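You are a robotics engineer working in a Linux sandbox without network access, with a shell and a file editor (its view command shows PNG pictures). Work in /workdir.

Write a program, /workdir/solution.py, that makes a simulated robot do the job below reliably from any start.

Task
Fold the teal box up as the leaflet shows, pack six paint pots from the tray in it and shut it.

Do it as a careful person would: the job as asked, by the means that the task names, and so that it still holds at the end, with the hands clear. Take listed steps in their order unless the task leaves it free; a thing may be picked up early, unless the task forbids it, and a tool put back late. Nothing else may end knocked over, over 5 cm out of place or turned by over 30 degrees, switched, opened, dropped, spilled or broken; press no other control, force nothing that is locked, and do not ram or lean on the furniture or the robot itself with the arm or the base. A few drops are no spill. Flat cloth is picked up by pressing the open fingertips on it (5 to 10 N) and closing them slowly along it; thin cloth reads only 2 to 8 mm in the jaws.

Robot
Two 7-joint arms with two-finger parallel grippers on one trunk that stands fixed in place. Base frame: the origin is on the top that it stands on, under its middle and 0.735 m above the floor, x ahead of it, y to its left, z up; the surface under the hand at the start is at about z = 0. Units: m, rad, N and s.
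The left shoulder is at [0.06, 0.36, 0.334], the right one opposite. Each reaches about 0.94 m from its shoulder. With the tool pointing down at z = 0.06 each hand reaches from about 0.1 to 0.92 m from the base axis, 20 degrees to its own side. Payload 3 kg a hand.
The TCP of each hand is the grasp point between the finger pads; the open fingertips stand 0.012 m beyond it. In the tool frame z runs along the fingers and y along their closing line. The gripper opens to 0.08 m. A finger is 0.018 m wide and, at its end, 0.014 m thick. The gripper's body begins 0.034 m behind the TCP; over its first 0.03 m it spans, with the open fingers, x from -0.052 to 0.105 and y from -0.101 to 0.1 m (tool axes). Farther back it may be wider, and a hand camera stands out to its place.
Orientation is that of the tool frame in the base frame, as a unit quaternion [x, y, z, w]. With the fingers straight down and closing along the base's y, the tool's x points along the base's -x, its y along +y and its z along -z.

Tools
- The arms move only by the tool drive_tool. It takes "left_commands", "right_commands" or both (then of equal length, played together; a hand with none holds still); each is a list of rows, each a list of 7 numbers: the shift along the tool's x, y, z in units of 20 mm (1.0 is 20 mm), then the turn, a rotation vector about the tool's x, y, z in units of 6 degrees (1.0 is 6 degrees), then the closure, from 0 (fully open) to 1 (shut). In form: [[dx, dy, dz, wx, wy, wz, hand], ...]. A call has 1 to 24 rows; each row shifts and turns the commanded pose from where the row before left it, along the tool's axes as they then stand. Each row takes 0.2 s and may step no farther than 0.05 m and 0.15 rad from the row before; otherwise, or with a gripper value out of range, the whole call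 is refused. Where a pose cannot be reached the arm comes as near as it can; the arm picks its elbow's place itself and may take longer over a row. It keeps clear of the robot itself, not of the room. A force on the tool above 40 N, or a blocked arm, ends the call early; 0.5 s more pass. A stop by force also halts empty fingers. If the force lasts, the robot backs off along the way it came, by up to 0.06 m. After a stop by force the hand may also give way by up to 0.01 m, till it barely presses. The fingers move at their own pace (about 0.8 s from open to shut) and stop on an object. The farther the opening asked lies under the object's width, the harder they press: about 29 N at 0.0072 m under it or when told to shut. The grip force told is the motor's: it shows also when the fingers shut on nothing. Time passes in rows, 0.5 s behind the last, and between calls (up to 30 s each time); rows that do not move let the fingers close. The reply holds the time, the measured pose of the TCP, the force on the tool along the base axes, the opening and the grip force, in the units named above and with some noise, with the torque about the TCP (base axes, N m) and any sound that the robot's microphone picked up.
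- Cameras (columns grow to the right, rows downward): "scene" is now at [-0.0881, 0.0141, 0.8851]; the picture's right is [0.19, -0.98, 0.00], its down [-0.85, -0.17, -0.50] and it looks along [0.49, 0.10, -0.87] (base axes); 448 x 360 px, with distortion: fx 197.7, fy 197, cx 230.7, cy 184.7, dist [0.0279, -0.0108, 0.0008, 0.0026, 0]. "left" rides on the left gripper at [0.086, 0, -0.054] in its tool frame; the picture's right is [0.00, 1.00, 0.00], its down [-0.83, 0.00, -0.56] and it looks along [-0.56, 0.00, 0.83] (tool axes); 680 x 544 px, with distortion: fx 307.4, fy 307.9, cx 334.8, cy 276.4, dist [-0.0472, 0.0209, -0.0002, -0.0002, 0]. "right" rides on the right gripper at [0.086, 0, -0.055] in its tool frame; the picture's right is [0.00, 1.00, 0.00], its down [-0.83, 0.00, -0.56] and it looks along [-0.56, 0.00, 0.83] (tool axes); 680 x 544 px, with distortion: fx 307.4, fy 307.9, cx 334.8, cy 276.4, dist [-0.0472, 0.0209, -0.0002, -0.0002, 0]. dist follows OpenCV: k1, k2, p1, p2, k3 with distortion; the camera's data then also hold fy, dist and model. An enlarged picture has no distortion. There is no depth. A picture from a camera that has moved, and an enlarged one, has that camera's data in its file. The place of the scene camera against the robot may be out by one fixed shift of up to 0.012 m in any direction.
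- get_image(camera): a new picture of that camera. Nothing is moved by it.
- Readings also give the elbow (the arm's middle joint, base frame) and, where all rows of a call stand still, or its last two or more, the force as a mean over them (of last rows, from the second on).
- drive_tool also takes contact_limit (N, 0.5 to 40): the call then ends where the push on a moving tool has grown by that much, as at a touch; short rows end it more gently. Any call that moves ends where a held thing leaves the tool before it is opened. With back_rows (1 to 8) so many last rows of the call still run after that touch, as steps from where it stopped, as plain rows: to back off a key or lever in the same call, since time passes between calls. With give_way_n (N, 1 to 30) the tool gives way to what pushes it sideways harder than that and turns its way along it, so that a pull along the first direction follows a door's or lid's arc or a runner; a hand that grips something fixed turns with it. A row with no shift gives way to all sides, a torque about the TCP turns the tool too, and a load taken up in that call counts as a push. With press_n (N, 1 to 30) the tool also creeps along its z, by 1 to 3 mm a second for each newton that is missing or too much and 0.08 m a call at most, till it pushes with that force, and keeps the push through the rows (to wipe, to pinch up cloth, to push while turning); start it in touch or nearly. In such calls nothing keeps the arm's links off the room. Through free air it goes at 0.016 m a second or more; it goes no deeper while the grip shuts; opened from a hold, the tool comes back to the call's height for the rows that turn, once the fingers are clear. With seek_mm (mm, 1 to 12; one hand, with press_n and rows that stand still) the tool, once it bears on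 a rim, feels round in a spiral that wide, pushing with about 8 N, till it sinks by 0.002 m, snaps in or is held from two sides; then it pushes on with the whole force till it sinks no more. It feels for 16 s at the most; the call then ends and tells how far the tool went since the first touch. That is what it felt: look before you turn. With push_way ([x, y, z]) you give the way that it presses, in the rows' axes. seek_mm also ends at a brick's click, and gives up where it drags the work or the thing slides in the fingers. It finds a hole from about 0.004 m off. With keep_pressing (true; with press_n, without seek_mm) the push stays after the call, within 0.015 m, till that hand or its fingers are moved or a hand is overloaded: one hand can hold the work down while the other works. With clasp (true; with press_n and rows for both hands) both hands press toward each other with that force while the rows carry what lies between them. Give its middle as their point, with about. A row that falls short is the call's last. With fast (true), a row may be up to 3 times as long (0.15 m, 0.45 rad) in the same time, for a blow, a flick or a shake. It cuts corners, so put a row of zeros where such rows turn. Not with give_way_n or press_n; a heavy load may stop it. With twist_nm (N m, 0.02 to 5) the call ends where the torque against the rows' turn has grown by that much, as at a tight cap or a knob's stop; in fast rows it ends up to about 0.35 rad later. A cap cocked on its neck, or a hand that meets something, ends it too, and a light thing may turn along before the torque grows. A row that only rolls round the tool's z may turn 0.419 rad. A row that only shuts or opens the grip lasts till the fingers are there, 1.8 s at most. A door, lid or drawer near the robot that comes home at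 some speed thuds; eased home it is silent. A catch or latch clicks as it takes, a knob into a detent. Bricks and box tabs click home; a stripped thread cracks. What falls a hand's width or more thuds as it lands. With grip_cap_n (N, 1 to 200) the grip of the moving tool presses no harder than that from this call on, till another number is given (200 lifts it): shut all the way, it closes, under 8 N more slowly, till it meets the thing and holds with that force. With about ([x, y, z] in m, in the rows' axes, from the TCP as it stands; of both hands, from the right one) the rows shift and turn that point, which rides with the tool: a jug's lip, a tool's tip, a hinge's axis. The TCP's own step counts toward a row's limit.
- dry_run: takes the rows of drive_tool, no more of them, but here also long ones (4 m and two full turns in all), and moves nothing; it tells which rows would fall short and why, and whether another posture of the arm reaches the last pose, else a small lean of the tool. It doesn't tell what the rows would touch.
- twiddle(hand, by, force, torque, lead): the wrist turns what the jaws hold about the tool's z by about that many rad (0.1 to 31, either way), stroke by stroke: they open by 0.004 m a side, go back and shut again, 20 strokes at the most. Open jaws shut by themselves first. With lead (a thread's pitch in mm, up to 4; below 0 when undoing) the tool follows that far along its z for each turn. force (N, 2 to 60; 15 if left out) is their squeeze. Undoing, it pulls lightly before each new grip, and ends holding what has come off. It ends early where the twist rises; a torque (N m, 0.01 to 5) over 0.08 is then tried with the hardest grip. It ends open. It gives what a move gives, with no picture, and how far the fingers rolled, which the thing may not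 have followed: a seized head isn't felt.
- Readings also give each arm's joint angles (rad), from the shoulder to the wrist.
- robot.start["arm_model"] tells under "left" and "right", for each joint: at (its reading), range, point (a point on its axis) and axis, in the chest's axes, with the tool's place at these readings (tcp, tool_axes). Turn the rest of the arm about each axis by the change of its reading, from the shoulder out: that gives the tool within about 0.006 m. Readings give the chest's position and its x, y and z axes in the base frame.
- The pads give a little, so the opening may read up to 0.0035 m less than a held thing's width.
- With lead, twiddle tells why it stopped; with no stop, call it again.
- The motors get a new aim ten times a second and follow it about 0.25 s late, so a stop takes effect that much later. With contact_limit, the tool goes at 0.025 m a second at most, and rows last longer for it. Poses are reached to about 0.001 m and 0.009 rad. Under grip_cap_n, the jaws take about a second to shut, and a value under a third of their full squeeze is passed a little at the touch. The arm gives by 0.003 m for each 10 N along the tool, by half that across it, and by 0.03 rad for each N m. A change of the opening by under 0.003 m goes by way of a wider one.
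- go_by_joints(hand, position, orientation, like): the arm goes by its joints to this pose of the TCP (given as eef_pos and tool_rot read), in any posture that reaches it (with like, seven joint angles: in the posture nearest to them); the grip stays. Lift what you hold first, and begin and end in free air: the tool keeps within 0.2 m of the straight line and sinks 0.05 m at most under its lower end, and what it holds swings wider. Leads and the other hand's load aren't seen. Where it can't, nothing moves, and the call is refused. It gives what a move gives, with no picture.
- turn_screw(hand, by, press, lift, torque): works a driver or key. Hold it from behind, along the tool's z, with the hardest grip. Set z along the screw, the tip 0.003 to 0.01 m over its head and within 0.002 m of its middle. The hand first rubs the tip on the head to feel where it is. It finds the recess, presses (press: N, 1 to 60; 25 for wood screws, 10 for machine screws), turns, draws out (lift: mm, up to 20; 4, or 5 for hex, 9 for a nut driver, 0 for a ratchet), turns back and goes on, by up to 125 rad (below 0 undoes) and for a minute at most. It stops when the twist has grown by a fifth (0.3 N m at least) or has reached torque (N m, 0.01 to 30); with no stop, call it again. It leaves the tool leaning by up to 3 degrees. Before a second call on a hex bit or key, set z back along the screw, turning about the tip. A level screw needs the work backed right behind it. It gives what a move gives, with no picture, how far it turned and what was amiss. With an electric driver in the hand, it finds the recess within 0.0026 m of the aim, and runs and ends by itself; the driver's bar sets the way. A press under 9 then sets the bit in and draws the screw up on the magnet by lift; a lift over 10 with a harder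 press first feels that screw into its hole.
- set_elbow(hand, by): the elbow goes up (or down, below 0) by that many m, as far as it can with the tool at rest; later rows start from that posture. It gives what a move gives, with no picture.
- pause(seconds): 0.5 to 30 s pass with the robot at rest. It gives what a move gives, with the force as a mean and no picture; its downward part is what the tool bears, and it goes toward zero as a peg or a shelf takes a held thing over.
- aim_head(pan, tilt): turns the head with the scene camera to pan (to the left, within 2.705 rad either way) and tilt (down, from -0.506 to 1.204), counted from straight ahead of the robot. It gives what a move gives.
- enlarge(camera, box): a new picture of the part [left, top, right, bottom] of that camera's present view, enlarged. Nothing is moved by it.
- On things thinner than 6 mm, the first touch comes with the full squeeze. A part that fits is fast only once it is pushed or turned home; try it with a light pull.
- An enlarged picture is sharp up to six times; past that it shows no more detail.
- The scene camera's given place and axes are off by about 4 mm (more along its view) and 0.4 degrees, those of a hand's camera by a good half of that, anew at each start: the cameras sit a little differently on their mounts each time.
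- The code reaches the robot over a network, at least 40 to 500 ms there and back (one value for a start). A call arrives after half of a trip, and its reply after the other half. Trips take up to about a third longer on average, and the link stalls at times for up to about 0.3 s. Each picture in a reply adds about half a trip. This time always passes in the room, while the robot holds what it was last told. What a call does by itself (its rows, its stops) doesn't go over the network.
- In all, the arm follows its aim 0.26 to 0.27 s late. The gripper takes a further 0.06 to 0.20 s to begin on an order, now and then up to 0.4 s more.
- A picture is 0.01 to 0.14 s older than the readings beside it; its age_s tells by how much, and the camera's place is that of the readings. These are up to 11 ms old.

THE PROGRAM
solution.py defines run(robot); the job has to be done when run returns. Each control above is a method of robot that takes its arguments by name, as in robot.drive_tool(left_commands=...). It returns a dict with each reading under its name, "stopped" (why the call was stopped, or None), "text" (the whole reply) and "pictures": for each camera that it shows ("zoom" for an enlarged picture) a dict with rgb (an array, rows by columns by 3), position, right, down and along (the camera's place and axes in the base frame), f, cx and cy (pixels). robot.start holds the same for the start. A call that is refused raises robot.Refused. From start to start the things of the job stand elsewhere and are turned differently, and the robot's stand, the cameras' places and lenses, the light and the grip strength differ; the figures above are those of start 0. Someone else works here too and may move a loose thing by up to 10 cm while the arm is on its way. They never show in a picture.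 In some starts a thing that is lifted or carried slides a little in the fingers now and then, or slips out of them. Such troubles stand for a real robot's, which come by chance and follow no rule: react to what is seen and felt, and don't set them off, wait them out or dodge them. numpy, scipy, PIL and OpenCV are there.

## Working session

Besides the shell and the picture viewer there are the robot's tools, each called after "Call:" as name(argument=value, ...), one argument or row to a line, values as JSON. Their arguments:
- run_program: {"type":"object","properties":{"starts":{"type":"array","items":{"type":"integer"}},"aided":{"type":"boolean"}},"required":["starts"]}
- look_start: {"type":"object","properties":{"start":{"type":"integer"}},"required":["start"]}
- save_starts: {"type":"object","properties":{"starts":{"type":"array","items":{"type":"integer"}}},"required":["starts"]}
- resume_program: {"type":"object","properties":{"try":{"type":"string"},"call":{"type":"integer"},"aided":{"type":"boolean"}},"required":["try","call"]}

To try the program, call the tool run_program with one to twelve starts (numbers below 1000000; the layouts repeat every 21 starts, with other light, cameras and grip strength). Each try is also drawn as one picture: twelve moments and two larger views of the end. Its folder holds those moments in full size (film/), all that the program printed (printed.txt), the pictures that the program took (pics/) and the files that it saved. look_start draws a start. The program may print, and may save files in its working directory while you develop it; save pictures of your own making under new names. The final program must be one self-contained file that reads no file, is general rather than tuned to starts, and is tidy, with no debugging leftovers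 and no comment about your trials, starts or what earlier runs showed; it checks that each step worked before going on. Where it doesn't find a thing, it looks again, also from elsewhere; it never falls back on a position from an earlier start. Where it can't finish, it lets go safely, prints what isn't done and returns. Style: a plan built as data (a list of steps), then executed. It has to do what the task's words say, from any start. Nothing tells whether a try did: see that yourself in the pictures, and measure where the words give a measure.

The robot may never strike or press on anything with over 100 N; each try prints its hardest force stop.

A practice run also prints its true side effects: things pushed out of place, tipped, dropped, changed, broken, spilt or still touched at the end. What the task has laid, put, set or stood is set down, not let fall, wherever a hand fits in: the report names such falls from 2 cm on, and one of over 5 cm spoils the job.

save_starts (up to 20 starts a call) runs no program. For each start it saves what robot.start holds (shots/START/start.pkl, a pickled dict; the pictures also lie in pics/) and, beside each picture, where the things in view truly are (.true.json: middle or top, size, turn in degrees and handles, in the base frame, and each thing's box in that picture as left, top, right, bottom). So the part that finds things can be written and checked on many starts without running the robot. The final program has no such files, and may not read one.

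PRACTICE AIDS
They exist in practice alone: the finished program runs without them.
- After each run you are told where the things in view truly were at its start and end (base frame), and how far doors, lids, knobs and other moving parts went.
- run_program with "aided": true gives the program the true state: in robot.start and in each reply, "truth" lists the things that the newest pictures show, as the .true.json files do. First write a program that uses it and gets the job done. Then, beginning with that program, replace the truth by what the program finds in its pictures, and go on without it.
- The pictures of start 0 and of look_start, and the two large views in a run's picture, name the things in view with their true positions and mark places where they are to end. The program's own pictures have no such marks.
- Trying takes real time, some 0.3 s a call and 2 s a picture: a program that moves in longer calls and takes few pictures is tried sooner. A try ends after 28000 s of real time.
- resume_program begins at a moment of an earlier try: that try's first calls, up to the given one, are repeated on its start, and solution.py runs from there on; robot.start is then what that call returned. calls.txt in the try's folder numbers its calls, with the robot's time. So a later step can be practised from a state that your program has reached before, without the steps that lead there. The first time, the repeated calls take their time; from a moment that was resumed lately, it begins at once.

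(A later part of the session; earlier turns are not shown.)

```bash
cd /workdir; cp my/solution_094.py solution.py; head -n -78 runs/098_start74/log.txt | cut -c1-260 | tail -150; ls runs/098_start74 runs/098_start74/pics | tail -60; cat dev/x.py
```

```text
674 t1172 l [ -5.5  -2.2 311.3] F [ 0.3 -0.8  0.5] M  o44.6 h0
675 t1173 r [ -10.1 -598.   309.8] F [ 0.7  0.  -0.5] M  o0.0 h0
676 t1176 l swing dq=0.01
677 t1179 l swing dq=0.00
  opt l c0.39 p[-178. -299.] cam-170 lean[-0. -0.] gap38
679 t1185 l swing dq=0.03
680 t1187 l swing dq=0.01
682 t1188 l [-178.  -299.4   93.3] F [ 0.1 -0.1  0.2] M  o60.5 h0
683 t1191 l [-178.  -299.8   28.2] F [ 0.  -0.3  0.4] M  o60.5 h1
684 t1192 l [-178.  -299.8   28.3] F [ 0.3 -0.1  0.2] M  o36.1 h0
685 t1197 l [ 50.9 -62.   94. ] F [ 0.3 -0.6  0.5] M  o36.1 h2
686 t1198 l [ 50.7 -62.1  93.9] F [-0.  0. -0.] M  o69.8 h0
687 t1200 l [ 49.4 -62.8 150.7] F [ 0.3 -0.8  0.3] M  o69.8 h0
688 t1201 l [ 49.7 -63.  160.4] F [ 0.2  0.6 -0.6] M  o69.8 h-1
689 t1204 l swing dq=0.00
  RAW dropped [([-28, 36, 17], 0), ([-50, 0, 17], 0), ([-5, -3, 17], 0), ([50, -55, 22], 86), ([-270, -267, 18], 0), ([-241, -328, 18], 0)]
    V695  a0.92 n374 d0.7 [373. 116.  -0.] e[0.9 0.3 0.1] FW=90 WT=89(+3) IW=92 BW=19 FLAP=57 LS=89 LLW=92 LFE=93(+93) LBE=93 RS=90 RLW=90 RFE=90(+90) RBE=91 
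    pots False [[-29, 38], [-51, 2], [-6, -1], [-243, -326], [-272, -265]] [0. 0. 0. 0. 0.]
    pots False [[-29, 38], [-51, 2], [-6, -1], [-243, -326], [-272, -265]] [0. 0. 0. 0. 0.]
  opt l c0.06 p[-192. -263.] cam180 lean[-0. -0.] gap0
700 t1217 l swing dq=0.01
701 t1220 l swing dq=0.03
703 t1223 l [-192. -264.  190.] F [-0.2 -0.  -0.1] M  o0.1 h0
    pots False [[-29, 38], [-51, 2], [-6, -1], [-243, -326], [-272, -265]] [0. 0. 0. 0. 0.]
  opt r c1.26 p[-112. -183.] cam180 lean[-0. -0.] gap0
707 t1232 l swing dq=0.00
708 t1234 l swing dq=0.01
709 t1239 r swing dq=0.01
    pots False [[-29, 38], [-51, 2], [-6, -1], [-243, -326], [-272, -265]] [0. 0. 0. 0. 0.]
  opt l c0.01 p[ 0. -0.] cam180 lean[-0. -0.] gap0
714 t1250 l swing dq=0.02
    pots False [[-29, 38], [-51, 2], [-6, -1], [-243, -326], [-272, -265]] [0. 0. 0. 0. 0.]
  opt r c0.00 p[ 0. -0.] cam180 lean[-0. -0.] gap0
720 t1266 l swing dq=0.00
721 t1269 r swing dq=0.01
    pots False [[-29, 38], [-51, 2], [-6, -1], [-243, -326], [-272, -265]] [0. 0. 0. 0. 0.]
  opt l c0.06 p[-192. -263.] cam-0 lean[-0. -0.] gap0
726 t1286 r swing dq=0.01
727 t1289 l swing dq=0.01
728 t1292 l swing dq=0.01
    pots False [[-29, 38], [-51, 2], [-6, -1], [-243, -326], [-272, -265]] [0. 0. 0. 0. 0.]
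  opt r c1.26 p[-112. -183.] cam-0 lean[-0. -0.] gap0
733 t1311 l swing dq=0.00
734 t1312 l swing dq=0.01
735 t1317 r swing dq=0.06
    pots False [[-29, 38], [-51, 2], [-6, -1], [-243, -326], [-272, -265]] [0. 0. 0. 0. 0.]
  opt l c0.02 p[ 0. -0.] cam-0 lean[-0. -0.] gap0
740 t1339 l swing dq=0.04
    pots False [[-29, 38], [-51, 2], [-6, -1], [-243, -326], [-272, -265]] [0. 0. 0. 0. 0.]
  opt r c0.00 p[ 0. -0.] cam-0 lean[-0. -0.] gap0
746 t1368 l swing dq=0.01
747 t1371 r swing dq=0.02
    pots False [[-29, 38], [-51, 2], [-6, -1], [-243, -326], [-272, -265]] [0. 0. 0. 0. 0.]
  FALLEN [ 49. -54.  22.] [0. 1. 0.] 1.58 views 10
  opt r c4.15 p[ 49. -54.] cam-180 lean[-0. -0.] gap38
752 t1408 r swing dq=0.01
754 t1410 r [ 48.8 -53.9  93.3] F [ 0.2 -0.1  0.1] M  o59.9 h-0
    V758  a0.92 n391 d0.6 [373. 116.  -0.] e[0.6 0.  0.1] 
759 t1415 r [ 47.7 -54.5  28.7] F [0.4 0.3 0.2] M  o59.9 h0
760 t1421 r [ 47.8 -54.6  28.8] F [-0.  -0.1  0. ] M  o35.6 h0
761 t1423 r [ 47.3 -55.1  93.9] F [ 0.9 -0.5 -1.7] M  o35.6 h1
762 t1426 r [-160.6   61.2   85.9] F [-0.6  0.6  0.7] M  o53.3 h0 stopped in row 12 (right hand): the force on the tool passed its limit at 42 N (the readings are from after the stop); the commanded pose is now the measured one
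!! Trying to survey: stopped in row 12 (right hand): the force on the tool passed its limit at 42 N (the readings are from after the stop); the commanded pose is now the measured one
763 t1428 r [-159.6   60.3  157.6] F [ 0.2  0.6 -0.5] M  o0.0 h-0
764 t1430 r swing dq=0.01
765 t1433 r swing dq=0.00
    V770  a0.89 n225 d0.9 [215. 241. -29.] e[1.2 0.7 0.1] WT=89(+6) BW=12(-2) 
    pots False [[88, -397], [154, -57], [155, -16], [142, -437], [194, -38]] [0.8 5.6 6.2 0.5 5. ]
    pots False [[88, -397], [154, -57], [155, -16], [142, -437], [194, -38]] [0.8 5.6 6.2 0.5 5. ]
  opt l c0.25 p[ 157. -358.] cam180 lean[-0. -0.] gap0
775 t1447 l swing dq=0.00
776 t1450 l swing dq=0.03
    pots False [[88, -397], [154, -57], [155, -16], [142, -437], [194, -38]] [0.8 5.6 6.2 0.5 5. ]
  opt r c1.36 p[ 157. -238.] cam180 lean[-0. -0.] gap0
780 t1459 l swing dq=0.04
781 t1462 l swing dq=0.01
782 t1464 r swing dq=0.01
    pots False [[88, -397], [154, -57], [155, -16], [142, -437], [194, -38]] [0.8 5.6 6.2 0.5 5. ]
  opt l c1.79 p[120. -40.] cam180 lean[-0. -0.] gap0
787 t1476 r swing dq=0.01
788 t1478 l swing dq=0.02
789 t1482 l swing dq=0.11
    pots False [[88, -397], [154, -57], [155, -16], [142, -437], [194, -38]] [0.8 5.6 6.2 0.5 5. ]
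  opt r c0.80 p[80.  0.] cam180 lean[-0. -0.] gap0
794 t1497 l swing dq=0.02
795 t1499 l swing dq=0.00
796 t1503 r swing dq=0.03
797 t1504 r swing dq=0.04
    pots False [[88, -397], [154, -57], [155, -16], [142, -437], [194, -38]] [0.8 5.6 6.2 0.5 5. ]
  opt l c0.25 p[ 157. -358.] cam-0 lean[-0. -0.] gap0
802 t1520 r swing dq=0.01
803 t1524 r swing dq=0.01
804 t1526 l swing dq=0.03
805 t1529 l swing dq=0.00
    pots False [[88, -397], [154, -57], [155, -16], [142, -437], [194, -38]] [0.8 5.6 6.2 0.5 5. ]
  opt r c1.28 p[ 117. -278.] cam-0 lean[-0. -0.] gap0
809 t1544 l swing dq=0.00
810 t1547 l swing dq=0.00
811 t1551 r swing dq=0.06
812 t1554 r swing dq=0.09
    pots False [[88, -397], [154, -57], [155, -16], [142, -437], [194, -38]] [0.8 5.6 6.2 0.5 5. ]
  opt l c1.84 p[ 120. -120.] cam-0 lean[-0. -0.] gap0
817 t1573 r swing dq=0.01
818 t1576 r swing dq=0.00
819 t1579 l swing dq=0.05
820 t1582 l swing dq=0.07
    pots False [[88, -397], [154, -57], [155, -16], [142, -437], [194, -38]] [0.8 5.6 6.2 0.5 5. ]
  opt r c0.24 p[-0.  0.] cam-0 lean[-0. -0.] gap0
825 t1602 l swing dq=0.04
826 t1606 l swing dq=0.00
827 t1609 r swing dq=0.04
828 REFUSED go_by_joints it found no way there; nothing moved
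828 t1611 r swing dq=0.04
829 REFUSED go_by_joints it found no way there; nothing moved
917_left.json
917_left.png
926_scene.json
926_scene.png
928_scene.json
928_scene.png
930_scene.json
930_scene.png
932_scene.json
932_scene.png
934_scene.json
934_scene.png
935_scene.json
935_scene.png
936_zoom.json
936_zoom.png
937_zoom.json
937_zoom.png
938_zoom.json
938_zoom.png
939_zoom.json
939_zoom.png
943_zoom.json
943_zoom.png
944_zoom.json
944_zoom.png
950_zoom.json
950_zoom.png
951_zoom.json
951_zoom.png
952_right.json
952_right.png
957_zoom.json
957_zoom.png
958_zoom.json
958_zoom.png
959_left.json
959_left.png
965_zoom.json
965_zoom.png
966_zoom.json
966_zoom.png
967_right.json
967_right.png
974_scene.json
974_scene.png
976_scene.json
976_scene.png
978_scene.json
978_scene.png
980_scene.json
980_scene.png
982_scene.json
982_scene.png
984_scene.json
984_scene.png
985_scene.json
985_scene.png
986_scene.json
986_scene.png
def raw(j,tag=None):
    r=j.rig.robot.get_image(camera='scene')
    P=[t for t in r['truth'] if t['name']=='paint pot']
    if tag: log('  RAW',tag,[(np.round(j.box.local(np.array(t['centre']))).astype(int).tolist(),t['tilt']) for t in P])
    return P
def drop(j,goal):
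    for _ in range(2):
        j.withdraw(); P=raw(j); j.room.pots=[np.r_[t['centre'][:2],LID_HEIGHT] for t in P if t['tilt']<5]
        loose=sorted((p for p in j.room.pots if j.room.tray_distance(p*(1,1,0))<0),key=lambda p:length(p-j.box.origin))
        if not loose: return
        pot=loose[0]; g=j.box.local(loose[-1])[:2]+goal[1:] if goal[0]=='pot' else goal
        ch=j.planner.choices(j.box,pot_paths(j.box.local(pot),np.array([*g,31.]),range(0,360,90)),spare=pot)
        o=next(o for _,o in ch if j.begin(o)); down,across,_,_=o.path.legs
        j.follow(o.hand,down,rest=1,may_stop=True); j.rig.grip(o.hand,0)
        if j.rig.opening(o.hand)<30: continue
        j.follow(o.hand,[w._replace(gap=0) for w in across[:-1]],may_stop=True); j.rig.grip(o.hand,70,may_stop=True)
        j.rig.lift(o.hand,0.15); j.room.pots=[p for p in j.room.pots if p is not pot]; return
def show(j):
    j.withdraw(); j.overview=j.view('scene'); P=raw(j,'end')
    V=[v.rec for b in j.vantages(SQUARE*0.2+j.room.tray*(1,1,0),j.box.world(SQUARE*120)) for v in b]
    pickle.dump(dict(views=V,pots=P,mounts=j.eyes.mounts,place=j.box.place,folds=j.box.folds,tray=j.room.tray,leaflet=j.room.leaflet),open('fallen.pkl','wb'))
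def main(j):
    for g,n in [((50,-62),24),(('pot',20,10),25),((0,-85),26)]:
        drop(j,g); j.withdraw(); raw(j,'dropped'); j.attempt(Step('survey','survey')); raw(j,'surveyed'); j.steps(n,n+1); raw(j,'packed')
    j.steps(27)
```

```bash
cd /workdir; cat src/10_util.py src/30_box.py src/60_planner.py
```

```text
"""Fold the teal mailer box, pack the six paint pots in it and shut it.

One hand holds the card down while the other folds it. The job is the list PLAN at the end of this file.
Each step offers many ways of doing it, a planner picks one that both arms can reach, and the result is
checked before the next step begins. Lengths in the box's or the tool's own frame are mm, all others m.
"""
import itertools
import re
from collections import namedtuple

import cv2
import numpy as np
from scipy import linalg, ndimage, optimize, spatial
from scipy.sparse import csgraph
from scipy.spatial.transform import Rotation

MM = 0.001
X, Y, UP = np.eye(3)
HANDS = ("left", "right")
OTHER = {"left": "right", "right": "left"}


class Failed(Exception):
    """A step did not have the result it should have."""


def unit(v):
    v = np.asarray(v, float)
    return v / np.linalg.norm(v, axis=-1, keepdims=True)


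def length(v):
    return np.sqrt(np.einsum("...i,...i", v, v))


def turn(axis, degrees):
    """Rotation matrix about a unit axis; a stack of them for an array of angles."""
    K = np.array([[0, -axis[2], axis[1]], [axis[2], 0, -axis[0]], [-axis[1], axis[0], 0]])
    angle = np.radians(np.asarray(degrees, float))[..., None, None]
    return np.eye(3) + np.sin(angle) * K + (1 - np.cos(angle)) * (K @ K)


def heading(degrees):
    return turn(UP, degrees) @ X


def bearing(v):
    return np.degrees(np.arctan2(v[1], v[0]))


def wrap(degrees):
    return (degrees + 180) % 360 - 180


def pointing_down(closing, lean=(0, 0, 0)):
    """Tool axes with the closing line on the given bearing and the wrist leaning by a vector of degrees."""
    y = heading(closing)
    tilt = Rotation.from_rotvec(np.cross(UP, lean), degrees=True).as_matrix()
    return tilt @ np.column_stack([np.cross(y, -UP), y, -UP])


def block_distance(points, low, high):
    """Signed distance from points to an axis-parallel block."""
    out = np.maximum(low - points, points - high)
    return length(np.maximum(out, 0)) + np.minimum(np.maximum(np.maximum(out[..., 0], out[..., 1]), out[..., 2]), 0)


# ---------------------------------------------------------------- the box and the things around it
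# Box frame: origin under the middle of the base, x to the right side, y toward the lid.

CARD = 3.2
INSIDE = np.array([82.4, 68.4])             # half the room between the folded walls
RIM_Y, RIM_HEIGHT = -73.3, 54.5             # top of the folded front wall
POTS, POT_RADIUS, POT_HEIGHT, TRAY_FLOOR = 6, 19, 27, 4
LID_HEIGHT = (TRAY_FLOOR + POT_HEIGHT) * MM
TRAY_SIZE = np.array([0.22, 0.15, 0.012])
LEAFLET_SIZE, LEAFLET_SLANT = np.array([0.42, 0.193, 0.265]), 0.14
TABLE_LEFT = 0.5                            # beyond this y the card may overhang the table
SQUARE = np.array([(-1, -1, 0), (1, -1, 0), (1, 1, 0), (-1, 1, 0)])
TABLE_CORNERS = (0.22, 0.07, 0) + SQUARE * (0.36, 0.48, 0)      # of the part of the table that is searched
PLACE_SCALE = np.array([1, 1, 0.003])       # makes a turn of the box comparable with a shift

Panel = namedtuple("Panel", "parent hinge out reach outline")


def cut_blank():
    """The panels as they lie flat: the middle of each hinge, the way out to the free edge and the outline."""
    panels = {}

    def add(name, parent, hinge, out, outline):
        outline = np.array([(*corner, CARD / 2) for corner in outline])
        hinge, out = np.array([*hinge, CARD / 2]), np.array([*out, 0.0])
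        panels[name] = Panel(parent, hinge, out, ((outline - hinge) @ out).max(), outline)

    def across(name, parent, out, half):
        add(name, parent, (0, half[0][1]), (0, out), half + [(-x, y) for x, y in half[::-1]])

    across("base", None, 1, [(84, -76.5), (84, 76.5)])
    across("front wall", "base", -1, [(84, -76.5), (84, -127.5)])
    across("wall top", "front wall", -1, [(84, -127.5), (82, -134)])
    across("inner wall", "wall top", -1, [(80, -134), (77.5, -182)])
    across("back wall", "base", 1, [(83.5, 76.5), (83.5, 127.5)])
    across("lid", "back wall", 1, [(79.5, 127.5), (79.5, 270.5)])
    across("lid flap", "lid", 1, [(73, 270.5), (62, 312.5)])
    wing = [(79.5, 133), (88, 135), (97, 142), (107, 156), (114, 167), (121.5, 182), (121.5, 247), (79.5, 263)]
    ear = [(87, 73.2), (87, 131), (123, 131), (132.5, 112), (132.5, 73.2)]
    for side, sx in (("left", -1), ("right", 1)):
        add(f"{side} side", "base", (84 * sx, 0), (sx, 0),
            [(sx * x, y) for x, y in ((84, -73.2), (134.5, -73.2), (134.5, 73.2), (84, 73.2))])
        add(f"{side} lid wing", "lid", (79.5 * sx, 214.5), (sx, 0), [(sx * x, y) for x, y in wing])
        for end, sy in (("front", -1), ("back", 1)):
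            add(f"{side} {end} ear", f"{side} side", (84 * sx, 73.2 * sy), (0, sy), [(sx * x, sy * y) for x, y in ear])
    return panels


PANELS = cut_blank()


def along_outline(outline, spacing):
    return np.concatenate([np.linspace(a, b, int(np.ceil(length(b - a) / spacing)), endpoint=False)
                           for a, b in zip(outline, np.roll(outline, -1, 0))])


def cover(outline):
    middle = outline.mean(0)
    return np.concatenate([along_outline(middle + (outline - middle) * scale, spacing)
                           for scale, spacing in ((1, 8), (0.6, 15), (0.25, 20))])


PANEL_POINTS = {name: cover(panel.outline) for name, panel in PANELS.items()}

# A tool pose to pass. If it names the states that the box may then be in, the planner checks it.
Way = namedtuple("Way", "p R gap speed folds", defaults=(0, 0.12, None))


class Box:
    """Where the box lies and how far each crease is folded, in degrees."""

    def __init__(self, x, y, yaw, folds=()):
        self.place = np.array([x, y, yaw], float)
        self.origin, self.axes = np.array([x, y, 0.0]), turn(UP, yaw)
        self.folds = {**dict.fromkeys(PANELS, 0), **dict(folds)}

    @property
    def swing(self):
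        """How far the lid has come from lying flat (0) to shut (180)."""
        return self.folds["back wall"] + self.folds["lid"]

    def moved(self, place):
        return Box(*place, self.folds)

    def folded(self, folds):
        return Box(*self.place, {**self.folds, **folds})

    def world(self, points):
        return self.origin + np.asarray(points) * MM @ self.axes.T

    def local(self, points):
        return (points - self.origin) @ self.axes / MM

    def placed(self, ways):
        return [way._replace(p=self.world(way.p), R=self.axes @ way.R) for way in ways]

    def frames(self):
        frames = {}
        for name, panel in PANELS.items():
            R, t = frames.get(panel.parent, (np.eye(3), np.zeros(3)))
            turned = R @ turn((panel.out[1], -panel.out[0], 0), self.folds[name])
            frames[name] = turned, R @ panel.hinge + t - turned @ panel.hinge
        return frames

    def points(self):
        frames = self.frames()
        return self.world(np.concatenate([p @ frames[name][0].T + frames[name][1] for name, p in PANEL_POINTS.items()]))

    def gone(self, other):
        """How far the farthest corner of the blank has to go to lie as the other does."""
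        ends = [(x, y, 0) for x in (-84, 84) for y in (-182, 312)]
        return length(self.world(ends) - other.world(ends)).max()

    def holds(self, pots, margin=POT_RADIUS + 5):
        """Whether a pot stands inside, leaving room along the walls for the wings and the flap."""
        return (abs(self.local(pots)[..., :2]) < INSIDE - margin).all(-1)

    def raised_points(self):
        points = self.points()
        return points[points[:, 2] > 2 * CARD * MM]


def post_distance(points, x, y, radius, top):
    return np.maximum(np.hypot(points[..., 0] - x, points[..., 1] - y) - radius, points[..., 2] - top)


def in_frame(points, place):
    return (points - (place[0], place[1], 0)) @ turn(UP, place[2])


class Room:
    """All that is to be kept clear of besides the box. Places are (x, y, yaw)."""

    def __init__(self, shoulders):
        self.shoulders = shoulders
        self.leaflet = None             # middle of its lower edge, its x along that edge and its y to its back
        self.tray = None
        self.pots = []                  # middles of their lids

    def robot_distance(self, points):
        parts = [post_distance(points, -0.015, 0, 0.03, 2), post_distance(points, 0, 0, 0.052, 0.08),
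                 block_distance(points, (-0.09, -0.032, 0.06), (0.075, 0.032, 0.105))]
        for x, y, z in self.shoulders:
            parts += [post_distance(points, x, y, 0.072, z - 0.1),
                      block_distance(points, (x - 0.155, y - 0.095, -1), (x - 0.02, y + 0.095, 0.09))]
        return np.min(parts, axis=0)

    def leaflet_distance(self, points):
        if self.leaflet is None:
            return block_distance(points, (0.3, -2, -1), (2, 2, LEAFLET_SIZE[2]))
        p = in_frame(points, self.leaflet)
        width, depth, height = LEAFLET_SIZE
        return np.maximum(block_distance(p, (-width / 2, 0, -1), (width / 2, depth, height)),
                          p @ unit((0, -height, LEAFLET_SLANT)))

    def tray_distance(self, points):
        return block_distance(in_frame(points, self.tray), -TRAY_SIZE * (0.5, 0.5, 100), TRAY_SIZE * (0.5, 0.5, 1))

    def hollow_tray_distance(self, points):
        half = TRAY_SIZE[:2] / 2 - 0.008
        hollow = block_distance(in_frame(points, self.tray), (*-half, TRAY_FLOOR * MM), (*half, 1))
        return np.maximum(self.tray_distance(points), -hollow)

    def bounds_distance(self, points):
        """The arms keep off the far wall, under its shelf and over whatever lies beyond the right arm."""
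        return np.min([0.74 - points[..., 0], block_distance(points, (0.46, -2, 0.69), (2, 2, 2)),
                       block_distance(points, (0.14, -2, -1), (2, -0.33, 0.05))], axis=0)

    def distance(self, points):
        return np.min([self.robot_distance(points), self.leaflet_distance(points), self.bounds_distance(points)], axis=0)

    def card_distance(self, points, passing=False):
        """Flat card can pass under the robot's feet, though it cannot be worked on there."""
        robot = np.where(passing & (points[..., 2] < 2 * CARD * MM), 1, self.robot_distance(points))
        return np.min([robot, self.leaflet_distance(points), self.bounds_distance(points), self.tray_distance(points)], axis=0)

    def settle(self, box):
        """The nearest place at which the box has room around it."""
        def faults(change):
            crowding = np.maximum(0.035 - self.card_distance(box.moved(box.place + change / PLACE_SCALE).points()[::3]), 0)
            return np.append(change, 2 * length(crowding))

        return box.place + optimize.least_squares(faults, np.zeros(3), x_scale=0.01, max_nfev=25).x / PLACE_SCALE

    def slide(self, box, goal, count=12):
        """Places by which the box gets to a goal on the table, on a short way that keeps off the things around."""
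        points = box.local(box.points())[::3] * MM

        def places(inner):
            return np.vstack([box.place, inner.reshape(-1, 3) / PLACE_SCALE, goal])

        def faults(inner):
            all_places = places(inner)
            cloud = points @ inverse(turn(UP, all_places[:, 2])) + (all_places * (1, 1, 0))[:, None]
            crowding = length(np.maximum(0.014 - self.card_distance(cloud, passing=True), 0))
            return np.append(np.diff(all_places * PLACE_SCALE, axis=0), 2 * crowding)

        straight = np.linspace(box.place, goal, count + 1)[1:-1] * PLACE_SCALE
        return places(optimize.least_squares(faults, straight.ravel(), x_scale=0.01, max_nfev=25).x)

    def elbow_room(self, spots, box):
        """How far spots on the table are from all that stands there, the tray aside."""
        near = spatial.KDTree(np.vstack([self.pot_points(), box.raised_points()])[:, :2]).query(spots[:, :2])[0]
        return np.minimum(near, self.distance(spots) - 0.02)

    def handy_spot(self, near, spare):
        """The free place for a pot on the tray that is nearest to a point."""
        grid = np.array(list(itertools.product(np.linspace(-0.07, 0.07, 15), (-0.035, 0, 0.035), [0])))
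        spots = grid @ turn(UP, self.tray[2]).T + (*self.tray[:2], LID_HEIGHT)
        return min(spots, key=lambda spot: length(spot - near) + sum(length(spot - pot) < 0.06 for pot in self.pots if pot is not spare))

    def pot_points(self, spare=None):
        rim = heading(np.arange(0, 360, 24)) * (POT_RADIUS - CARD / 2) * MM - CARD / 2 * MM * UP
        lid = np.vstack([rim, rim[::3] * (0.4, 0.4, 1)])
        return np.concatenate([np.zeros((0, 3))] + [pot + lid for pot in self.pots if pot is not spare])


# ---------------------------------------------------------------- choosing postures and routes

PARKED = {"left": (0.36, 0.50, 0.31), "right": (0.36, -0.48, 0.31)}
WRIST_FROM_BASE = 0.25                          # the robot keeps a wrist so far from its own base,
PALM_FROM_BASE = 0.153, 0.153, 0.153, 0.126     # and the palm's three balls and the camera so far from the other one
WORKBENCH = (0.16, -0.02, -110), (0.44, 0.34, 30)       # the range of places at which the box is worked on
FOLDED_ELBOW = 2.83                             # it does not go by its joints to a posture with the elbow bent more

# Lists of ways in the box's frame, from free air to free air, and whether the fingers may touch raised card on them.
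Path = namedtuple("Path", "legs cost touches", defaults=(True,))
Option = namedtuple("Option", "cost hand path q")       # q: the joints at each way that names its folds


def key_ways(path):
    return [way for leg in path.legs for way in leg if way.folds]


def penalty(room, least, plenty):
    return np.where(room >= least, (np.maximum(plenty - room, 0) / (plenty - least)) ** 2, np.inf)


def blocks_room(p, R, blocks, points):
    """How far the blocks of a tool keep from points on the middle of a card, for each of several tool poses."""
    if not len(points):
        return np.ones(len(p))
    local = ((points - p[:, None]) @ R / MM).astype(np.float32)
    room = np.min([block_distance(local, low, high).min(1) for low, high in blocks.astype(np.float32)], axis=0)
    return (room - CARD / 2) * MM


def hand_room(p, R, gap, points):
    """How far the hand and its fingers keep from some points, for each of several tool poses and gaps."""
    room = blocks_room(p, R, HAND_BLOCKS, points)
    for width in np.unique(gap):
        alike = (gap == width) & (room > 0)
        room[alike] = np.minimum(room[alike], blocks_room(p[alike], R[alike], finger_blocks(width), points))
    return room


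def poses(box, ways):
    p, R, gap = (np.array(column) for column in list(zip(*ways))[:3])
    return box.world(p), box.axes @ R, gap


def rated(paths, cost_of):
    """The paths whose ways are all possible, with the cost of the worst way added to each."""
    worst = np.zeros(len(paths))
    for ways in zip(*map(key_ways, paths)):
        alive = np.flatnonzero(np.isfinite(worst))
        if len(alive):
            worst[alive] = np.maximum(worst[alive], cost_of([ways[i] for i in alive]))
    return [path._replace(cost=path.cost + cost) for path, cost in zip(paths, worst) if cost < np.inf]


def clear_of_card(box, paths):
    """The paths on which the hand does not run into the box itself, wherever that lies."""
    def cost_of(ways):
        p, R, gap = poses(box, ways)
        points = np.concatenate([box.folded(folds).raised_points() for folds in ways[0].folds])
        return penalty(blocks_room(p, R, HAND_BLOCKS, points) if paths[0].touches else hand_room(p, R, gap, points), 0.0005, 0.008)

    return rated(paths, cost_of)


def unlike(options, tried):
    return [option for option in options if option.hand != tried.hand or length(option.q[0] - tried.q[0]) > 0.3]


class Planner:
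    def __init__(self, arms, room, rng):
        self.arms, self.room, self.rng = arms, room, rng
        self.shunned = []               # options that went wrong, so that a new try goes another way
        self.radius = arms["left"].radius
        link = arms["left"].link
        self.inner, self.moving, self.outer = link < 3, link > 1, link > 4
        self.wrist, self.palm = np.argmin(length(arms["left"].centre - arms["left"].points[4])), np.argmax(link == 6) + (1, 2, 3, 6)
        self.apart = np.add.outer(self.radius, self.radius)
        self.parked = {}
        for hand in HANDS:
            q = arms[hand].postures(np.array([PARKED[hand]]), pointing_down(90)[None])[0]
            self.parked[hand] = q[np.argmin(abs(q[:, [0, 2, 4]]).sum(1))]

    def between(self, a, b):
        """Least gap between each set of balls in a and each set in b."""
        gaps = spatial.distance.cdist(a.reshape(-1, 3), b.reshape(-1, 3)).reshape(*a.shape[:2], *b.shape[:2])
        return (gaps - self.apart[:, None]).min((1, 3))

    def berth(self, option, other):
        """How far an arm keeps, all along its path, from the other one in a given posture."""
        return self.between(self.arms[option.hand].balls(option.q), self.arms[OTHER[option.hand]].balls(other[None])).min()

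    def hiders(self, joints, gaps, camera):
        """Balls, each as centre and radius, around all of the robot that can stand in a camera's way."""
        balls = [(0, 0, 0.04, 0.055), (0.045, 0, 0.09, 0.035), (-0.05, 0, 0.09, 0.035)]
        for hand, arm in self.arms.items():
            (p,), (R,) = arm.tool_pose(joints[hand][None])
            balls += [(*arm.points[0][:2], z, 0.075) for z in (0.04, 0.12, 0.2)]
            balls += [(*p + R @ (0, side * (gaps[hand] / 2 + y), z) * MM, radius * MM)
                      for side in (-1, 1) for y, z, radius in FINGER_BALLS]
            if hand == camera:
                balls += [(*p + R @ (0, y, -55) * MM, 0.029) for y in range(-100, 101, 20)]
            else:
                balls += list(np.column_stack([arm.balls(joints[hand][None])[0], np.maximum(1.1 * arm.radius, 0.058 * (arm.link == 4))]))
        return np.array(balls)

    def arm_rooms(self, hand, q):
        """How far the arm keeps from the room, from itself and from what the robot forbids."""
        balls = self.arms[hand].balls(q)
        room = (self.room.distance(balls[:, self.moving]) - self.radius[self.moving]).min(1)
        own = length(balls[:, self.outer, None] - balls[:, None, self.inner]) - self.radius[self.inner]
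        wrist = length((balls[:, self.wrist] - self.arms[hand].points[0])[:, :2]) - WRIST_FROM_BASE
        palm = (length((balls[:, self.palm] - self.arms[OTHER[hand]].points[0])[..., :2]) - PALM_FROM_BASE).min(1)
        return [room, (own.min(2) - self.radius[self.outer]).min(1), wrist, palm]

    def strain(self, hand, q):
        arm = self.arms[hand]
        cost = penalty(arm.slack(q), 0.04, 0.3) + penalty(q[:, 3], 0.75, 1.2) + 0.08 * abs(q[:, 4]) + 0.03 * abs(q[:, 2])
        cost += penalty(length(np.sin(q[:, [1, 5]])), 0.12, 0.25)       # shoulder and wrist both straight
        good = np.isfinite(cost)
        cost[good] += penalty(np.min(self.arm_rooms(hand, q[good]), axis=0), 0.008, 0.045)
        return cost

    def room_cost(self, box, ways, pots):
        """How near the hand comes to the things around in each of several poses, whichever arm takes it there."""
        p, R, gap = poses(box, ways)
        body, tips = (p[:, None] + blocks * MM @ inverse(R) for blocks in (corners(HAND_BLOCKS), finger_corners(gap)))
        rooms = [self.room.tray_distance(body), self.room.hollow_tray_distance(tips), self.room.distance(tips) - 0.003,
                 body[..., 2] - CARD * MM, np.maximum(TABLE_LEFT - tips[..., 1], tips[..., 2] - 0.01)]
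        return penalty(np.minimum(np.hstack(rooms).min(1), hand_room(p, R, gap, pots)), 0.0005, 0.008)

    def options(self, box, paths, hands=HANDS, spare=None):
        """The paths that a hand can follow, each in its best postures, cheapest first."""
        pots, keep = self.room.pot_points(spare), max(2, 300 // (len(paths) + 1))
        paths = rated(paths, lambda ways: self.room_cost(box, ways, pots))
        if not paths:
            return []
        P, R = (np.array([[way[k] for way in key_ways(path)] for path in paths]) for k in (0, 1))
        P, R, found = box.world(P), box.axes @ R, []
        for hand in hands:
            q, index = self.arms[hand].postures(P[:, 0], R[:, 0])
            cost = np.where(q[:, 3] < FOLDED_ELBOW, self.strain(hand, q), np.inf)
            order = np.lexsort((cost, index))
            rank = np.arange(len(order)) - np.searchsorted(index[order], index[order])
            order = order[(rank < keep) & np.isfinite(cost[order])]
            Q, index, cost = [q[order]], index[order], cost[order]
            for t in range(1, P.shape[1]):
                Q.append(self.arms[hand].follow(np.where(np.isfinite(cost)[:, None], Q[-1], np.nan), P[index, t], R[index, t]))
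                cost = np.maximum(cost, self.strain(hand, Q[-1]))
            cost += 0.2 * np.ptp(np.array(Q)[..., 4], axis=0)
            for option in self.shunned:
                cost += (option.hand == hand) * np.maximum(1.5 - 2 * length(Q[0] - option.q[0]), 0)
            found += [Option(c + paths[i].cost, hand, paths[i], q) for c, i, q in zip(cost, index, np.stack(Q, 1)) if c < np.inf]
        return sorted(found, key=lambda option: option.cost)

    def choices(self, box, works, holds=(), hands=HANDS, spare=None):
        """Ways to do a move, best first: its cost, the holding hand's option if there is one, the working hand's."""
        return self.choices_at(box, clear_of_card(box, works), clear_of_card(box, holds) if holds else None, hands, spare)

    def easiest_place(self, box, works, holds=()):
        """The place near the box's own at which a move is easiest, if there is any."""
        works, holds = clear_of_card(box, works), clear_of_card(box, holds)[:200] if holds else None
        works = [works[i] for i in self.rng.permutation(len(works))[:50]]
        boxes = [box.moved(place) for place in self.rng.uniform(*WORKBENCH, (5000, 3))]
        points, least, best = box.local(box.points())[::3], np.inf, None
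        for there in sorted(boxes, key=box.gone):
            effort = 4 * box.gone(there)
            if effort > least - 0.7:
                break
            if self.room.card_distance(there.world(points)).min() > 0.012:
                cost = effort + next(self.choices_at(there, works, holds), [np.inf])[0]
                least, best = (cost, there.place) if cost < least else (least, best)
        return best

    def choices_at(self, box, works, holds, hands=HANDS, spare=None):
        works = self.options(box, works, hands, spare)
        if holds is not None and works:
            holds = self.options(box, holds, {OTHER[work.hand] for work in works})
            for least in (0.012, 0.016, 0.022, 0.03):
                cost, hold, work = self.pair(works, holds, least)
                if cost < np.inf:
                    yield cost, hold, work
                    works, holds = unlike(works, work), unlike(holds, hold)
        else:
            works = [work._replace(cost=work.cost + penalty(self.berth(work, self.parked[OTHER[work.hand]]), 0.008, 0.045))
                     for work in works[:500]]
            works = sorted((work for work in works if work.cost < np.inf), key=lambda work: work.cost)
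            for _ in range(6):
                if works:
                    yield works[0].cost, works[0]
                    works = unlike(works, works[0])

    def pair(self, works, holds, least):
        """The cheapest working and holding option whose arms keep so far apart."""
        bound, found = np.inf, (None, None)
        for hand in HANDS:
            theirs = [option for option in holds if option.hand != hand][:900]
            if not theirs:
                continue
            balls = self.arms[OTHER[hand]].balls(np.array([option.q[-1] for option in theirs]))
            for work in [option for option in works if option.hand == hand][:120]:
                cost, crowding = work.cost + np.array([option.cost for option in theirs]), np.zeros(len(theirs))
                for pose in self.arms[hand].balls(work.q)[::-1]:
                    alive = cost + crowding < bound
                    if alive.any():
                        crowding[alive] = np.maximum(crowding[alive], penalty(self.between(pose[None], balls[alive])[0], least, 0.045))
                best = np.argmin(cost + crowding)
                if cost[best] + crowding[best] < bound:
                    bound, found = cost[best] + crowding[best], (theirs[best], work)
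        return bound, *found

    def route(self, hand, start, goal, other, points, gap, direct):
        """Postures that lead from start to goal by straight joint moves, or None. other: the other arm's joints."""
        arm, other = self.arms[hand], self.arms[OTHER[hand]].balls(other[None])
        blocks = np.concatenate([HAND_BLOCKS, finger_blocks(gap), [[(-20, -20, 0), (20, 20, 30)]]])

        def rooms(q):
            p, R = arm.tool_pose(q)
            balls, body = arm.balls(q), p[:, None] + corners(blocks) * MM @ inverse(R)
            leaflet = np.minimum((self.room.leaflet_distance(balls) - self.radius).min(1), self.room.leaflet_distance(body).min(1))
            return np.column_stack([self.between(balls, other)[:, 0], leaflet - 0.015, body[..., 2].min(1) - 0.03,
                                    blocks_room(p, R, blocks, points), *self.arm_rooms(hand, q)])

        ends = rooms(np.array([start, goal]))
        least = np.minimum(ends.min(0) - 0.003, 0.022)
        if ends[1, 0] < 0.005:
            return None

        def clear(a, b):
            q = np.linspace(a, b, 3 + int(length(b - a) / 0.07))
            p = arm.tool_pose(q)[0]
            return (length(p - np.linspace(p[0], p[-1], len(p))).max() < 0.17 and p[:, 2].min() > p[[0, -1], 2].min() - 0.035
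                    and (rooms(q) > least).all())

        if direct and clear(start, goal):
            return [goal]
        p, R = arm.tool_pose(np.array([start, goal]))
        rng = self.rng
        end = rng.integers(2, size=80)
        lifted = arm.follow(np.array([start, goal])[end], p[end] + rng.uniform((-0.1, -0.15, 0), (0.1, 0.15, 0.2), (80, 3)), R[end])
        between = start + rng.uniform(0, 1, (400, 1)) * (goal - start) + rng.normal(0, 0.4, (400, 7))
        nodes = np.vstack([lifted, between])
        nodes = nodes[(arm.slack(nodes) > 0.08) & (nodes[:, 3] < FOLDED_ELBOW)]
        nodes = nodes[(rooms(nodes) > np.maximum(least, 0.01)).all(1) & (arm.tool_pose(nodes)[1][:, 2, 2] < -0.6)]
        nodes = np.vstack([start, goal, nodes[:150]])
        cost = spatial.distance.cdist(nodes, nodes) + 0.5
        cost[0, 1], checked = np.inf, set()
        for _ in range(300):
            before = csgraph.dijkstra(cost, indices=0, return_predecessors=True)[1]
            if before[1] < 0:
                break
            chain = [1]
            while chain[0]:
                chain.insert(0, before[chain[0]])
            for edge in zip(chain, chain[1:]):
                if edge not in checked and not clear(*nodes[list(edge)]):
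                    cost[edge] = np.inf
                    break
                checked.add(edge)
            else:
                return list(nodes[chain[1:]])
        return None
```

```bash
cd /workdir; grep -n "^def \|^[A-Z]" src/70_moves.py; sed -n '/^POT_/,$p' src/70_moves.py | head -190
```

```text
5:AS_IT_IS = [{}]
6:HOVER = 85                      # height of the fingertips between moves
7:SKIM = 0.8                      # their height over the table when they catch a flat edge
8:DRAG_SPEED = 0.01               # m/s at which flat card slides without chattering
9:EAR_TURN = 143                  # degrees to which pinching jaws can turn an ear
10:POT_GRASP = 15                  # how far they reach down a pot, when upright
11:POT_RELEASE = 45                # the gap to which they open inside the box
12:POT_LIFT = 65                   # how far a pot is lifted on its way into the box
13:PACKING = [(-27, 39, 160), (-51, 2, 110), (-6, 1, 46), (-30, -36, 167), (40, 19, 120), (30, -24, 15)]
16:def spring_back(degrees):
21:def above(p, height=HOVER + TIP):
25:def lean_cost(lean):
29:def press_path(spot, R, gap, states, cost):
37:def hold_paths(area, states, rng, count=1500):
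48:def rim_paths():
54:def view_paths(middle, closing):
61:def brace_paths(box):
76:def on_arc(panel, angle, radius, along, under):
82:def facing(panel, skews, side_leans, out_leans):
89:def places_along(name):
93:def pry_paths(name, to=65, bite=8):
108:def sweep_paths(box, name, to):
129:def ear_paths(box, name, to=EAR_TURN):
146:def clamp_paths(box, name):
163:FRONT = "front wall", "wall top", "inner wall"
166:def rolled(*degrees):
170:LATCHED = {**{name: 89.5 for name in PANELS if "side" in name or "front ear" in name}, **rolled(89.5, 88, 92.5)}
171:FRONT_UP = [    # leading edge of the fingertip (y, z) and the folds of the front's three creases
174:ROLL_OVER = [   # tip of the inner finger's pad (y, z), gap between the pads, outward lean of the hand and the folds
178:PALM_CLEAR = 27.5   # height of the grasp point at which the palm is still just over the rolled wall
179:SEATING = [         # the gap between the pads at first and at last, and the palm's push
183:def front_paths(dip):
197:def roll_paths():
212:def raise_paths(box, to=68):
231:LID_OVER = [(20, 7, 50, 80, 59), (50, 17, 47, 80, 59), (65, 24, 42, 80, 59), (80, 28, 34, 80, 59), (92, 30, 27, 80, 59),
233:FLAP_IN = [(156, 40, 6, 64, 59), (156, 40, -2, 64, 59), (156, 39, -7, 58, 72), (157, 38, -11, 51, 85),
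235:LID_DOWN = [(168, 33, -10, 56, 100), (172, 33, 0, 56, 97), (176, 33, 4, 56, 94), (179.5, 33, 4, 56, 90)]
236:TUCKED, SHUT = 162, 177         # swings from which the flap is behind the front wall, and the lid is down
239:def lid_folds(swing, flap, lag=0):
245:def steady_paths(rng, count=1200):
256:def shut_paths(box):
280:def next_spot(packed, rng):
306:def pot_path(start, end, beyond, gap, cost):
323:def pot_paths(lid, goal, bearings, leans=(0, -10, 10)):
332:def righting_paths(middle, axis, spots, rng):
346:def nudge_paths(top):
358:def taken_along(boxes, way):
363:def drag_paths(boxes, rng, count=500):
391:def carry_paths(boxes):
POT_GRASP = 15                  # how far they reach down a pot, when upright
POT_RELEASE = 45                # the gap to which they open inside the box
POT_LIFT = 65                   # how far a pot is lifted on its way into the box
PACKING = [(-27, 39, 160), (-51, 2, 110), (-6, 1, 46), (-30, -36, 167), (40, 19, 120), (30, -24, 15)]


def spring_back(degrees):
    """Where a crease comes to rest after it was folded so far."""
    return max(0.0, 0.6 * (degrees - 15))


def above(p, height=HOVER + TIP):
    return np.array([p[0], p[1], height])


def lean_cost(lean):
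    return 0.5 * (length(lean) / 30) ** 2


def press_path(spot, R, gap, states, cost):
    p = spot - fingertip(R, -UP, gap)
    down = [Way(above(p, p[2] + HOVER), R, gap, folds=AS_IT_IS), Way(p + 30 * UP, R, gap, folds=AS_IT_IS),
            Way(p + 10 * UP, R, gap), Way(p + 3 * UP, R, gap, 0.02)]
    checked = p + 7 * UP if spot[2] > CARD else p       # a wall pressed on does not count as being in the way
    return Path([down, [Way(checked, R, gap, folds=states)]], cost, False)


def hold_paths(area, states, rng, count=1500):
    """A fingertip presses somewhere on a rectangle of flat card, clear of the panels in all the given states."""
    paths = []
    for _ in range(count):
        lean = heading(rng.uniform(0, 360)) * rng.uniform(0, 32)
        R = pointing_down(rng.uniform(0, 360), lean)
        gap = WIDE_OPEN if abs(R[2, 1]) > 0.1 and rng.random() < 0.5 else 0
        paths.append(press_path(np.append(rng.uniform(*area), CARD), R, gap, states, lean_cost(lean)))
    return paths


def rim_paths():
    """A fingertip lies squarely across the top of the rolled front wall and presses on it."""
    return [press_path((x, RIM_Y, RIM_HEIGHT), pointing_down(closing, lean * X), 0, AS_IT_IS, lean_cost(lean * X))
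            for x, closing, lean in itertools.product(range(-64, 65, 8), range(0, 360, 90), range(-35, 36, 5))]


def view_paths(middle, closing):
    """The hand hovers high over a spot, turned to about a given bearing, for its camera's sake."""
    return [Path([[Way(above(middle + (x, y, 0), 190), pointing_down(closing + skew), folds=AS_IT_IS)]],
                 np.hypot(x, y) / 100 + abs(skew) / 50, False)
            for x, y, skew in itertools.product(range(-120, 121, 40), range(-120, 121, 40), (-20, 0, 20))]


def brace_paths(box):
    """The two fingertips come down on the two back ears and close, which draws both sides upright."""
    paths = []
    y = 73.2 + 45 * np.cos(np.radians(np.mean([box.folds[side + " back ear"] for side in HANDS])))
    for half, lean in itertools.product((0, 180), (0, 8, 15, 22, 30)):
        R = pointing_down(half, lean * Y)

        def at(z, gap, **more):
            return Way(np.array([0, y, z]) - TIP * R[:, 2], R, gap, **more)

        down = [at(HOVER, 80, folds=AS_IT_IS), at(63, 80)] + [at(z, gap, speed=0.012) for z, gap in np.linspace((54, 80), (41, 42), 10)]
        paths.append(Path([down, [at(43, 42, folds=AS_IT_IS)]], lean_cost(2 * lean * Y)))
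    return paths


def on_arc(panel, angle, radius, along, under):
    """A point at a radius from a flat-lying hinge, so far under the middle plane of the panel folded by angle."""
    R = turn(np.cross(panel.out, UP), angle)
    return panel.hinge + along * np.cross(panel.out, UP) + R @ (radius * panel.out - under * UP)


def facing(panel, skews, side_leans, out_leans):
    """Tool axes whose closing line points about across a hinge, each with its cost."""
    for half, skew, side, out in itertools.product((0, 180), skews, side_leans, out_leans):
        lean = side * np.cross(panel.out, UP) + out * panel.out
        yield pointing_down(bearing(panel.out) + half + skew, lean), lean_cost(lean) + 0.2 * bool(skew)


def places_along(name):
    return (-55, -25, 0, 25, 55) if "side" in name else (-15, 0, 15)


def pry_paths(name, to=65, bite=8):
    """A fingertip bites the free edge of a flat panel and leads it up around its hinge."""
    panel, paths = PANELS[name], []
    for (R, cost), along in itertools.product(facing(panel, (0,), (0, -15, 15, -28, 28), (0,)), places_along(name)):
        edge = fingertip(R, -panel.out - 0.5 * UP)
        under = CARD / 2 - SKIM - 4 * max(abs(R[2, 0]) - 0.25, 0) - edge[2] + fingertip(R, -UP)[2]
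        low, free = (on_arc(panel, a, panel.reach + r, along, under) - edge for a, r in ((0, 7), (to - 15, 12)))
        down = [Way(above(low), R, folds=AS_IT_IS), Way(low + 10 * UP, R), Way(low + 3.5 * UP, R, 0, 0.02)]
        lift = [Way(on_arc(panel, a, panel.reach - bite, along, under) - edge, R, 0, 0.04 if a else 0.012,
                    [{name: a}] if a == to else None) for a in np.linspace(0, to, 10)]
        leave = [Way(free, R, 0, 0.05), Way(above(free), R, folds=AS_IT_IS)]
        paths.append(Path([down, [Way(low, R, 0, 0.005, AS_IT_IS)], lift[:1], lift[1:], leave], 1.5 * cost + (along / 80) ** 2))
    return paths


def sweep_paths(box, name, to):
    """A fingertip gets behind a half-raised panel, folds it well past upright and lets it come back."""
    panel, start, paths = PANELS[name], box.folds[name], []
    for (R, cost), along in itertools.product(facing(panel, (0, 45, 90, 135), (0, -22, 22), (0, 15)), places_along(name)):
        edge = fingertip(R, -panel.out - UP)

        def at(angle):
            if angle >= 90:
                return on_arc(panel, angle, panel.reach - 10, along, CARD / 2) - edge
            p = on_arc(panel, angle, panel.reach, along, CARD / 2) - 10 * UP - edge
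            return above(p, max(p[2], CARD - fingertip(R, -UP)[2]))

        first, last = at(start) + 14 * panel.out, at(spring_back(to) - 12)
        down = [Way(above(first), R, folds=AS_IT_IS), Way(first + 8 * UP, R), Way(first, R, 0, 0.02, AS_IT_IS)]
        fold = [Way(at(a), R, 0, 0.05 if i < 11 else 0.015, [{name: a}] if i in (6, 12) else None)
                for i, a in enumerate(np.linspace(start, to, 13))]
        back = [Way(at(a), R, 0, 0.06) for a in np.linspace(to, spring_back(to) - 12, 6)[1:]]
        paths.append(Path([down, fold, back, [Way(above(last + 10 * panel.out), R)]], cost))
    return paths


def ear_paths(box, name, to=EAR_TURN):
    """The jaws pinch an upright ear from above and turn it around its hinge."""
    panel, paths = PANELS[name], []
    start, rest = box.folds[name], spring_back(to)
    for half, lean in itertools.product((0, 180), (0, -12, 12)):
        def at(angle, gap, height=28, **more):
            R = turn(UP, angle * np.sign(panel.hinge[0] * panel.hinge[1]))
            tool = R @ pointing_down(half, lean * panel.out)
            return Way(above(panel.hinge + 46 * R @ panel.out, height) - TIP * tool[:, 2], tool, gap, **more)

        down = [at(start, 56, HOVER, folds=AS_IT_IS), at(start, 56, folds=AS_IT_IS)]
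        fold = [at(a, 0, folds=[{name: a}] if i % 4 == 3 else None) for i, a in enumerate(np.linspace(start, to, 25)[1:])]
        back = [at(a, 0) for a in np.linspace(to, rest, 11)[1:]]
        paths.append(Path([down, fold + back, [at(rest, 24, HOVER, folds=[{name: rest}])]], lean_cost(lean * X)))
    return paths


def clamp_paths(box, name):
    """The open jaws straddle a side and clamp its back ear flat against it, so that the ear stays in for good."""
    panel, paths = PANELS[name], []
    behind = panel.hinge[1] + panel.reach * max(np.cos(np.radians(box.folds[name])), 0) + 22
    for half, lean in itertools.product((0, 180), (0, -15, 15, -28, 28)):
        R = pointing_down(half, lean * Y)

        def at(y, gap, z=30, **more):
            return Way(np.array([panel.hinge[0], y, z]) - TIP * R[:, 2], R, gap, **more)

        down = [at(behind, 78, z, folds=AS_IT_IS) for z in (HOVER, 30)]
        fold = [at(y, gap, speed=0.05) for y, gap in ((58, 78), (52, 66), (47, 54), (43, 42), (40, 30), (38, 20), (38, 11))]
        fold[-1] = fold[-1]._replace(folds=[{name: 170}])
        paths.append(Path([down, fold, fold[-2::-1] + [at(88, 78), at(88, 78, HOVER, folds=AS_IT_IS)]], lean_cost(lean * Y)))
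    return paths


FRONT = "front wall", "wall top", "inner wall"


def rolled(*degrees):
    return dict(zip(FRONT, degrees))


LATCHED = {**{name: 89.5 for name in PANELS if "side" in name or "front ear" in name}, **rolled(89.5, 88, 92.5)}
FRONT_UP = [    # leading edge of the fingertip (y, z) and the folds of the front's three creases
    (-180, 12, (0, 0, 25)), (-163, 38, (6, 6, 40)), (-138, 61, (20, 10, 50)), (-118, 70, (30, 10, 58)),
    (-100, 77, (45, 10, 58)), (-77, 80, (62, 10, 58)), (-55, 78, (78, 10, 58)), (-37, 73, (91, 10, 58))]
ROLL_OVER = [   # tip of the inner finger's pad (y, z), gap between the pads, outward lean of the hand and the folds
    (-152, 64, 46, 14, (45, 1, 28)), (-112, 73, 58, 28, (55, 6, 50)), (-72, 73, 58, 38, (80, 9, 55)),
    (-58, 69, 47, 38, (88, 9, 62)), (-46, 58, 40, 28, (90, 11, 82)), (-46, 48, 38, 10, (90, 13, 100)),
    (-50, 42, 34, 0, (90, 16, 110)), (-60, 42, 21, 0, (90, 22, 118)), (-72, 42, 0, 0, (90, 35, 124))]
PALM_CLEAR = 27.5   # height of the grasp point at which the palm is still just over the rolled wall
SEATING = [         # the gap between the pads at first and at last, and the palm's push
    (17, 17, None), (17, 17, 5), (6, 6, 3), (6, 6, 30), (6, 10, 30), (17, 17, 30), (6, 6, 16), (6, 6, 30), (6, 10, 30)]


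def front_paths(dip):
    """A fingertip gets behind the raised inner wall, pushes the whole front up against the ears and then dips."""
    paths = []
    for (R, cost), x in itertools.product(facing(PANELS["front wall"], (0, 90), (0, -15, 15), (0, 12, 24)), (-15, 0, 15)):
        def at(y, z, **more):
            return Way(np.array([x, y, z]) - fingertip(R, Y - UP), R, **more)

        down = [at(-196, z, folds=AS_IT_IS) for z in (HOVER, 10)]
        push = [at(y, z, speed=0.05, folds=[rolled(*folds)] if i % 2 else None) for i, (y, z, folds) in enumerate(FRONT_UP)]
        push.append(push[-1]._replace(p=push[-1].p - dip * UP, folds=None))
        paths.append(Path([down, push, [at(-70, 84, speed=0.07), at(-140, 84, speed=0.07), at(-150, 115, folds=AS_IT_IS)]], cost))
    return paths


def roll_paths():
    """One finger pushes the inner wall over the ears and down, while the other, lower one backs the front wall."""
    paths = []
```

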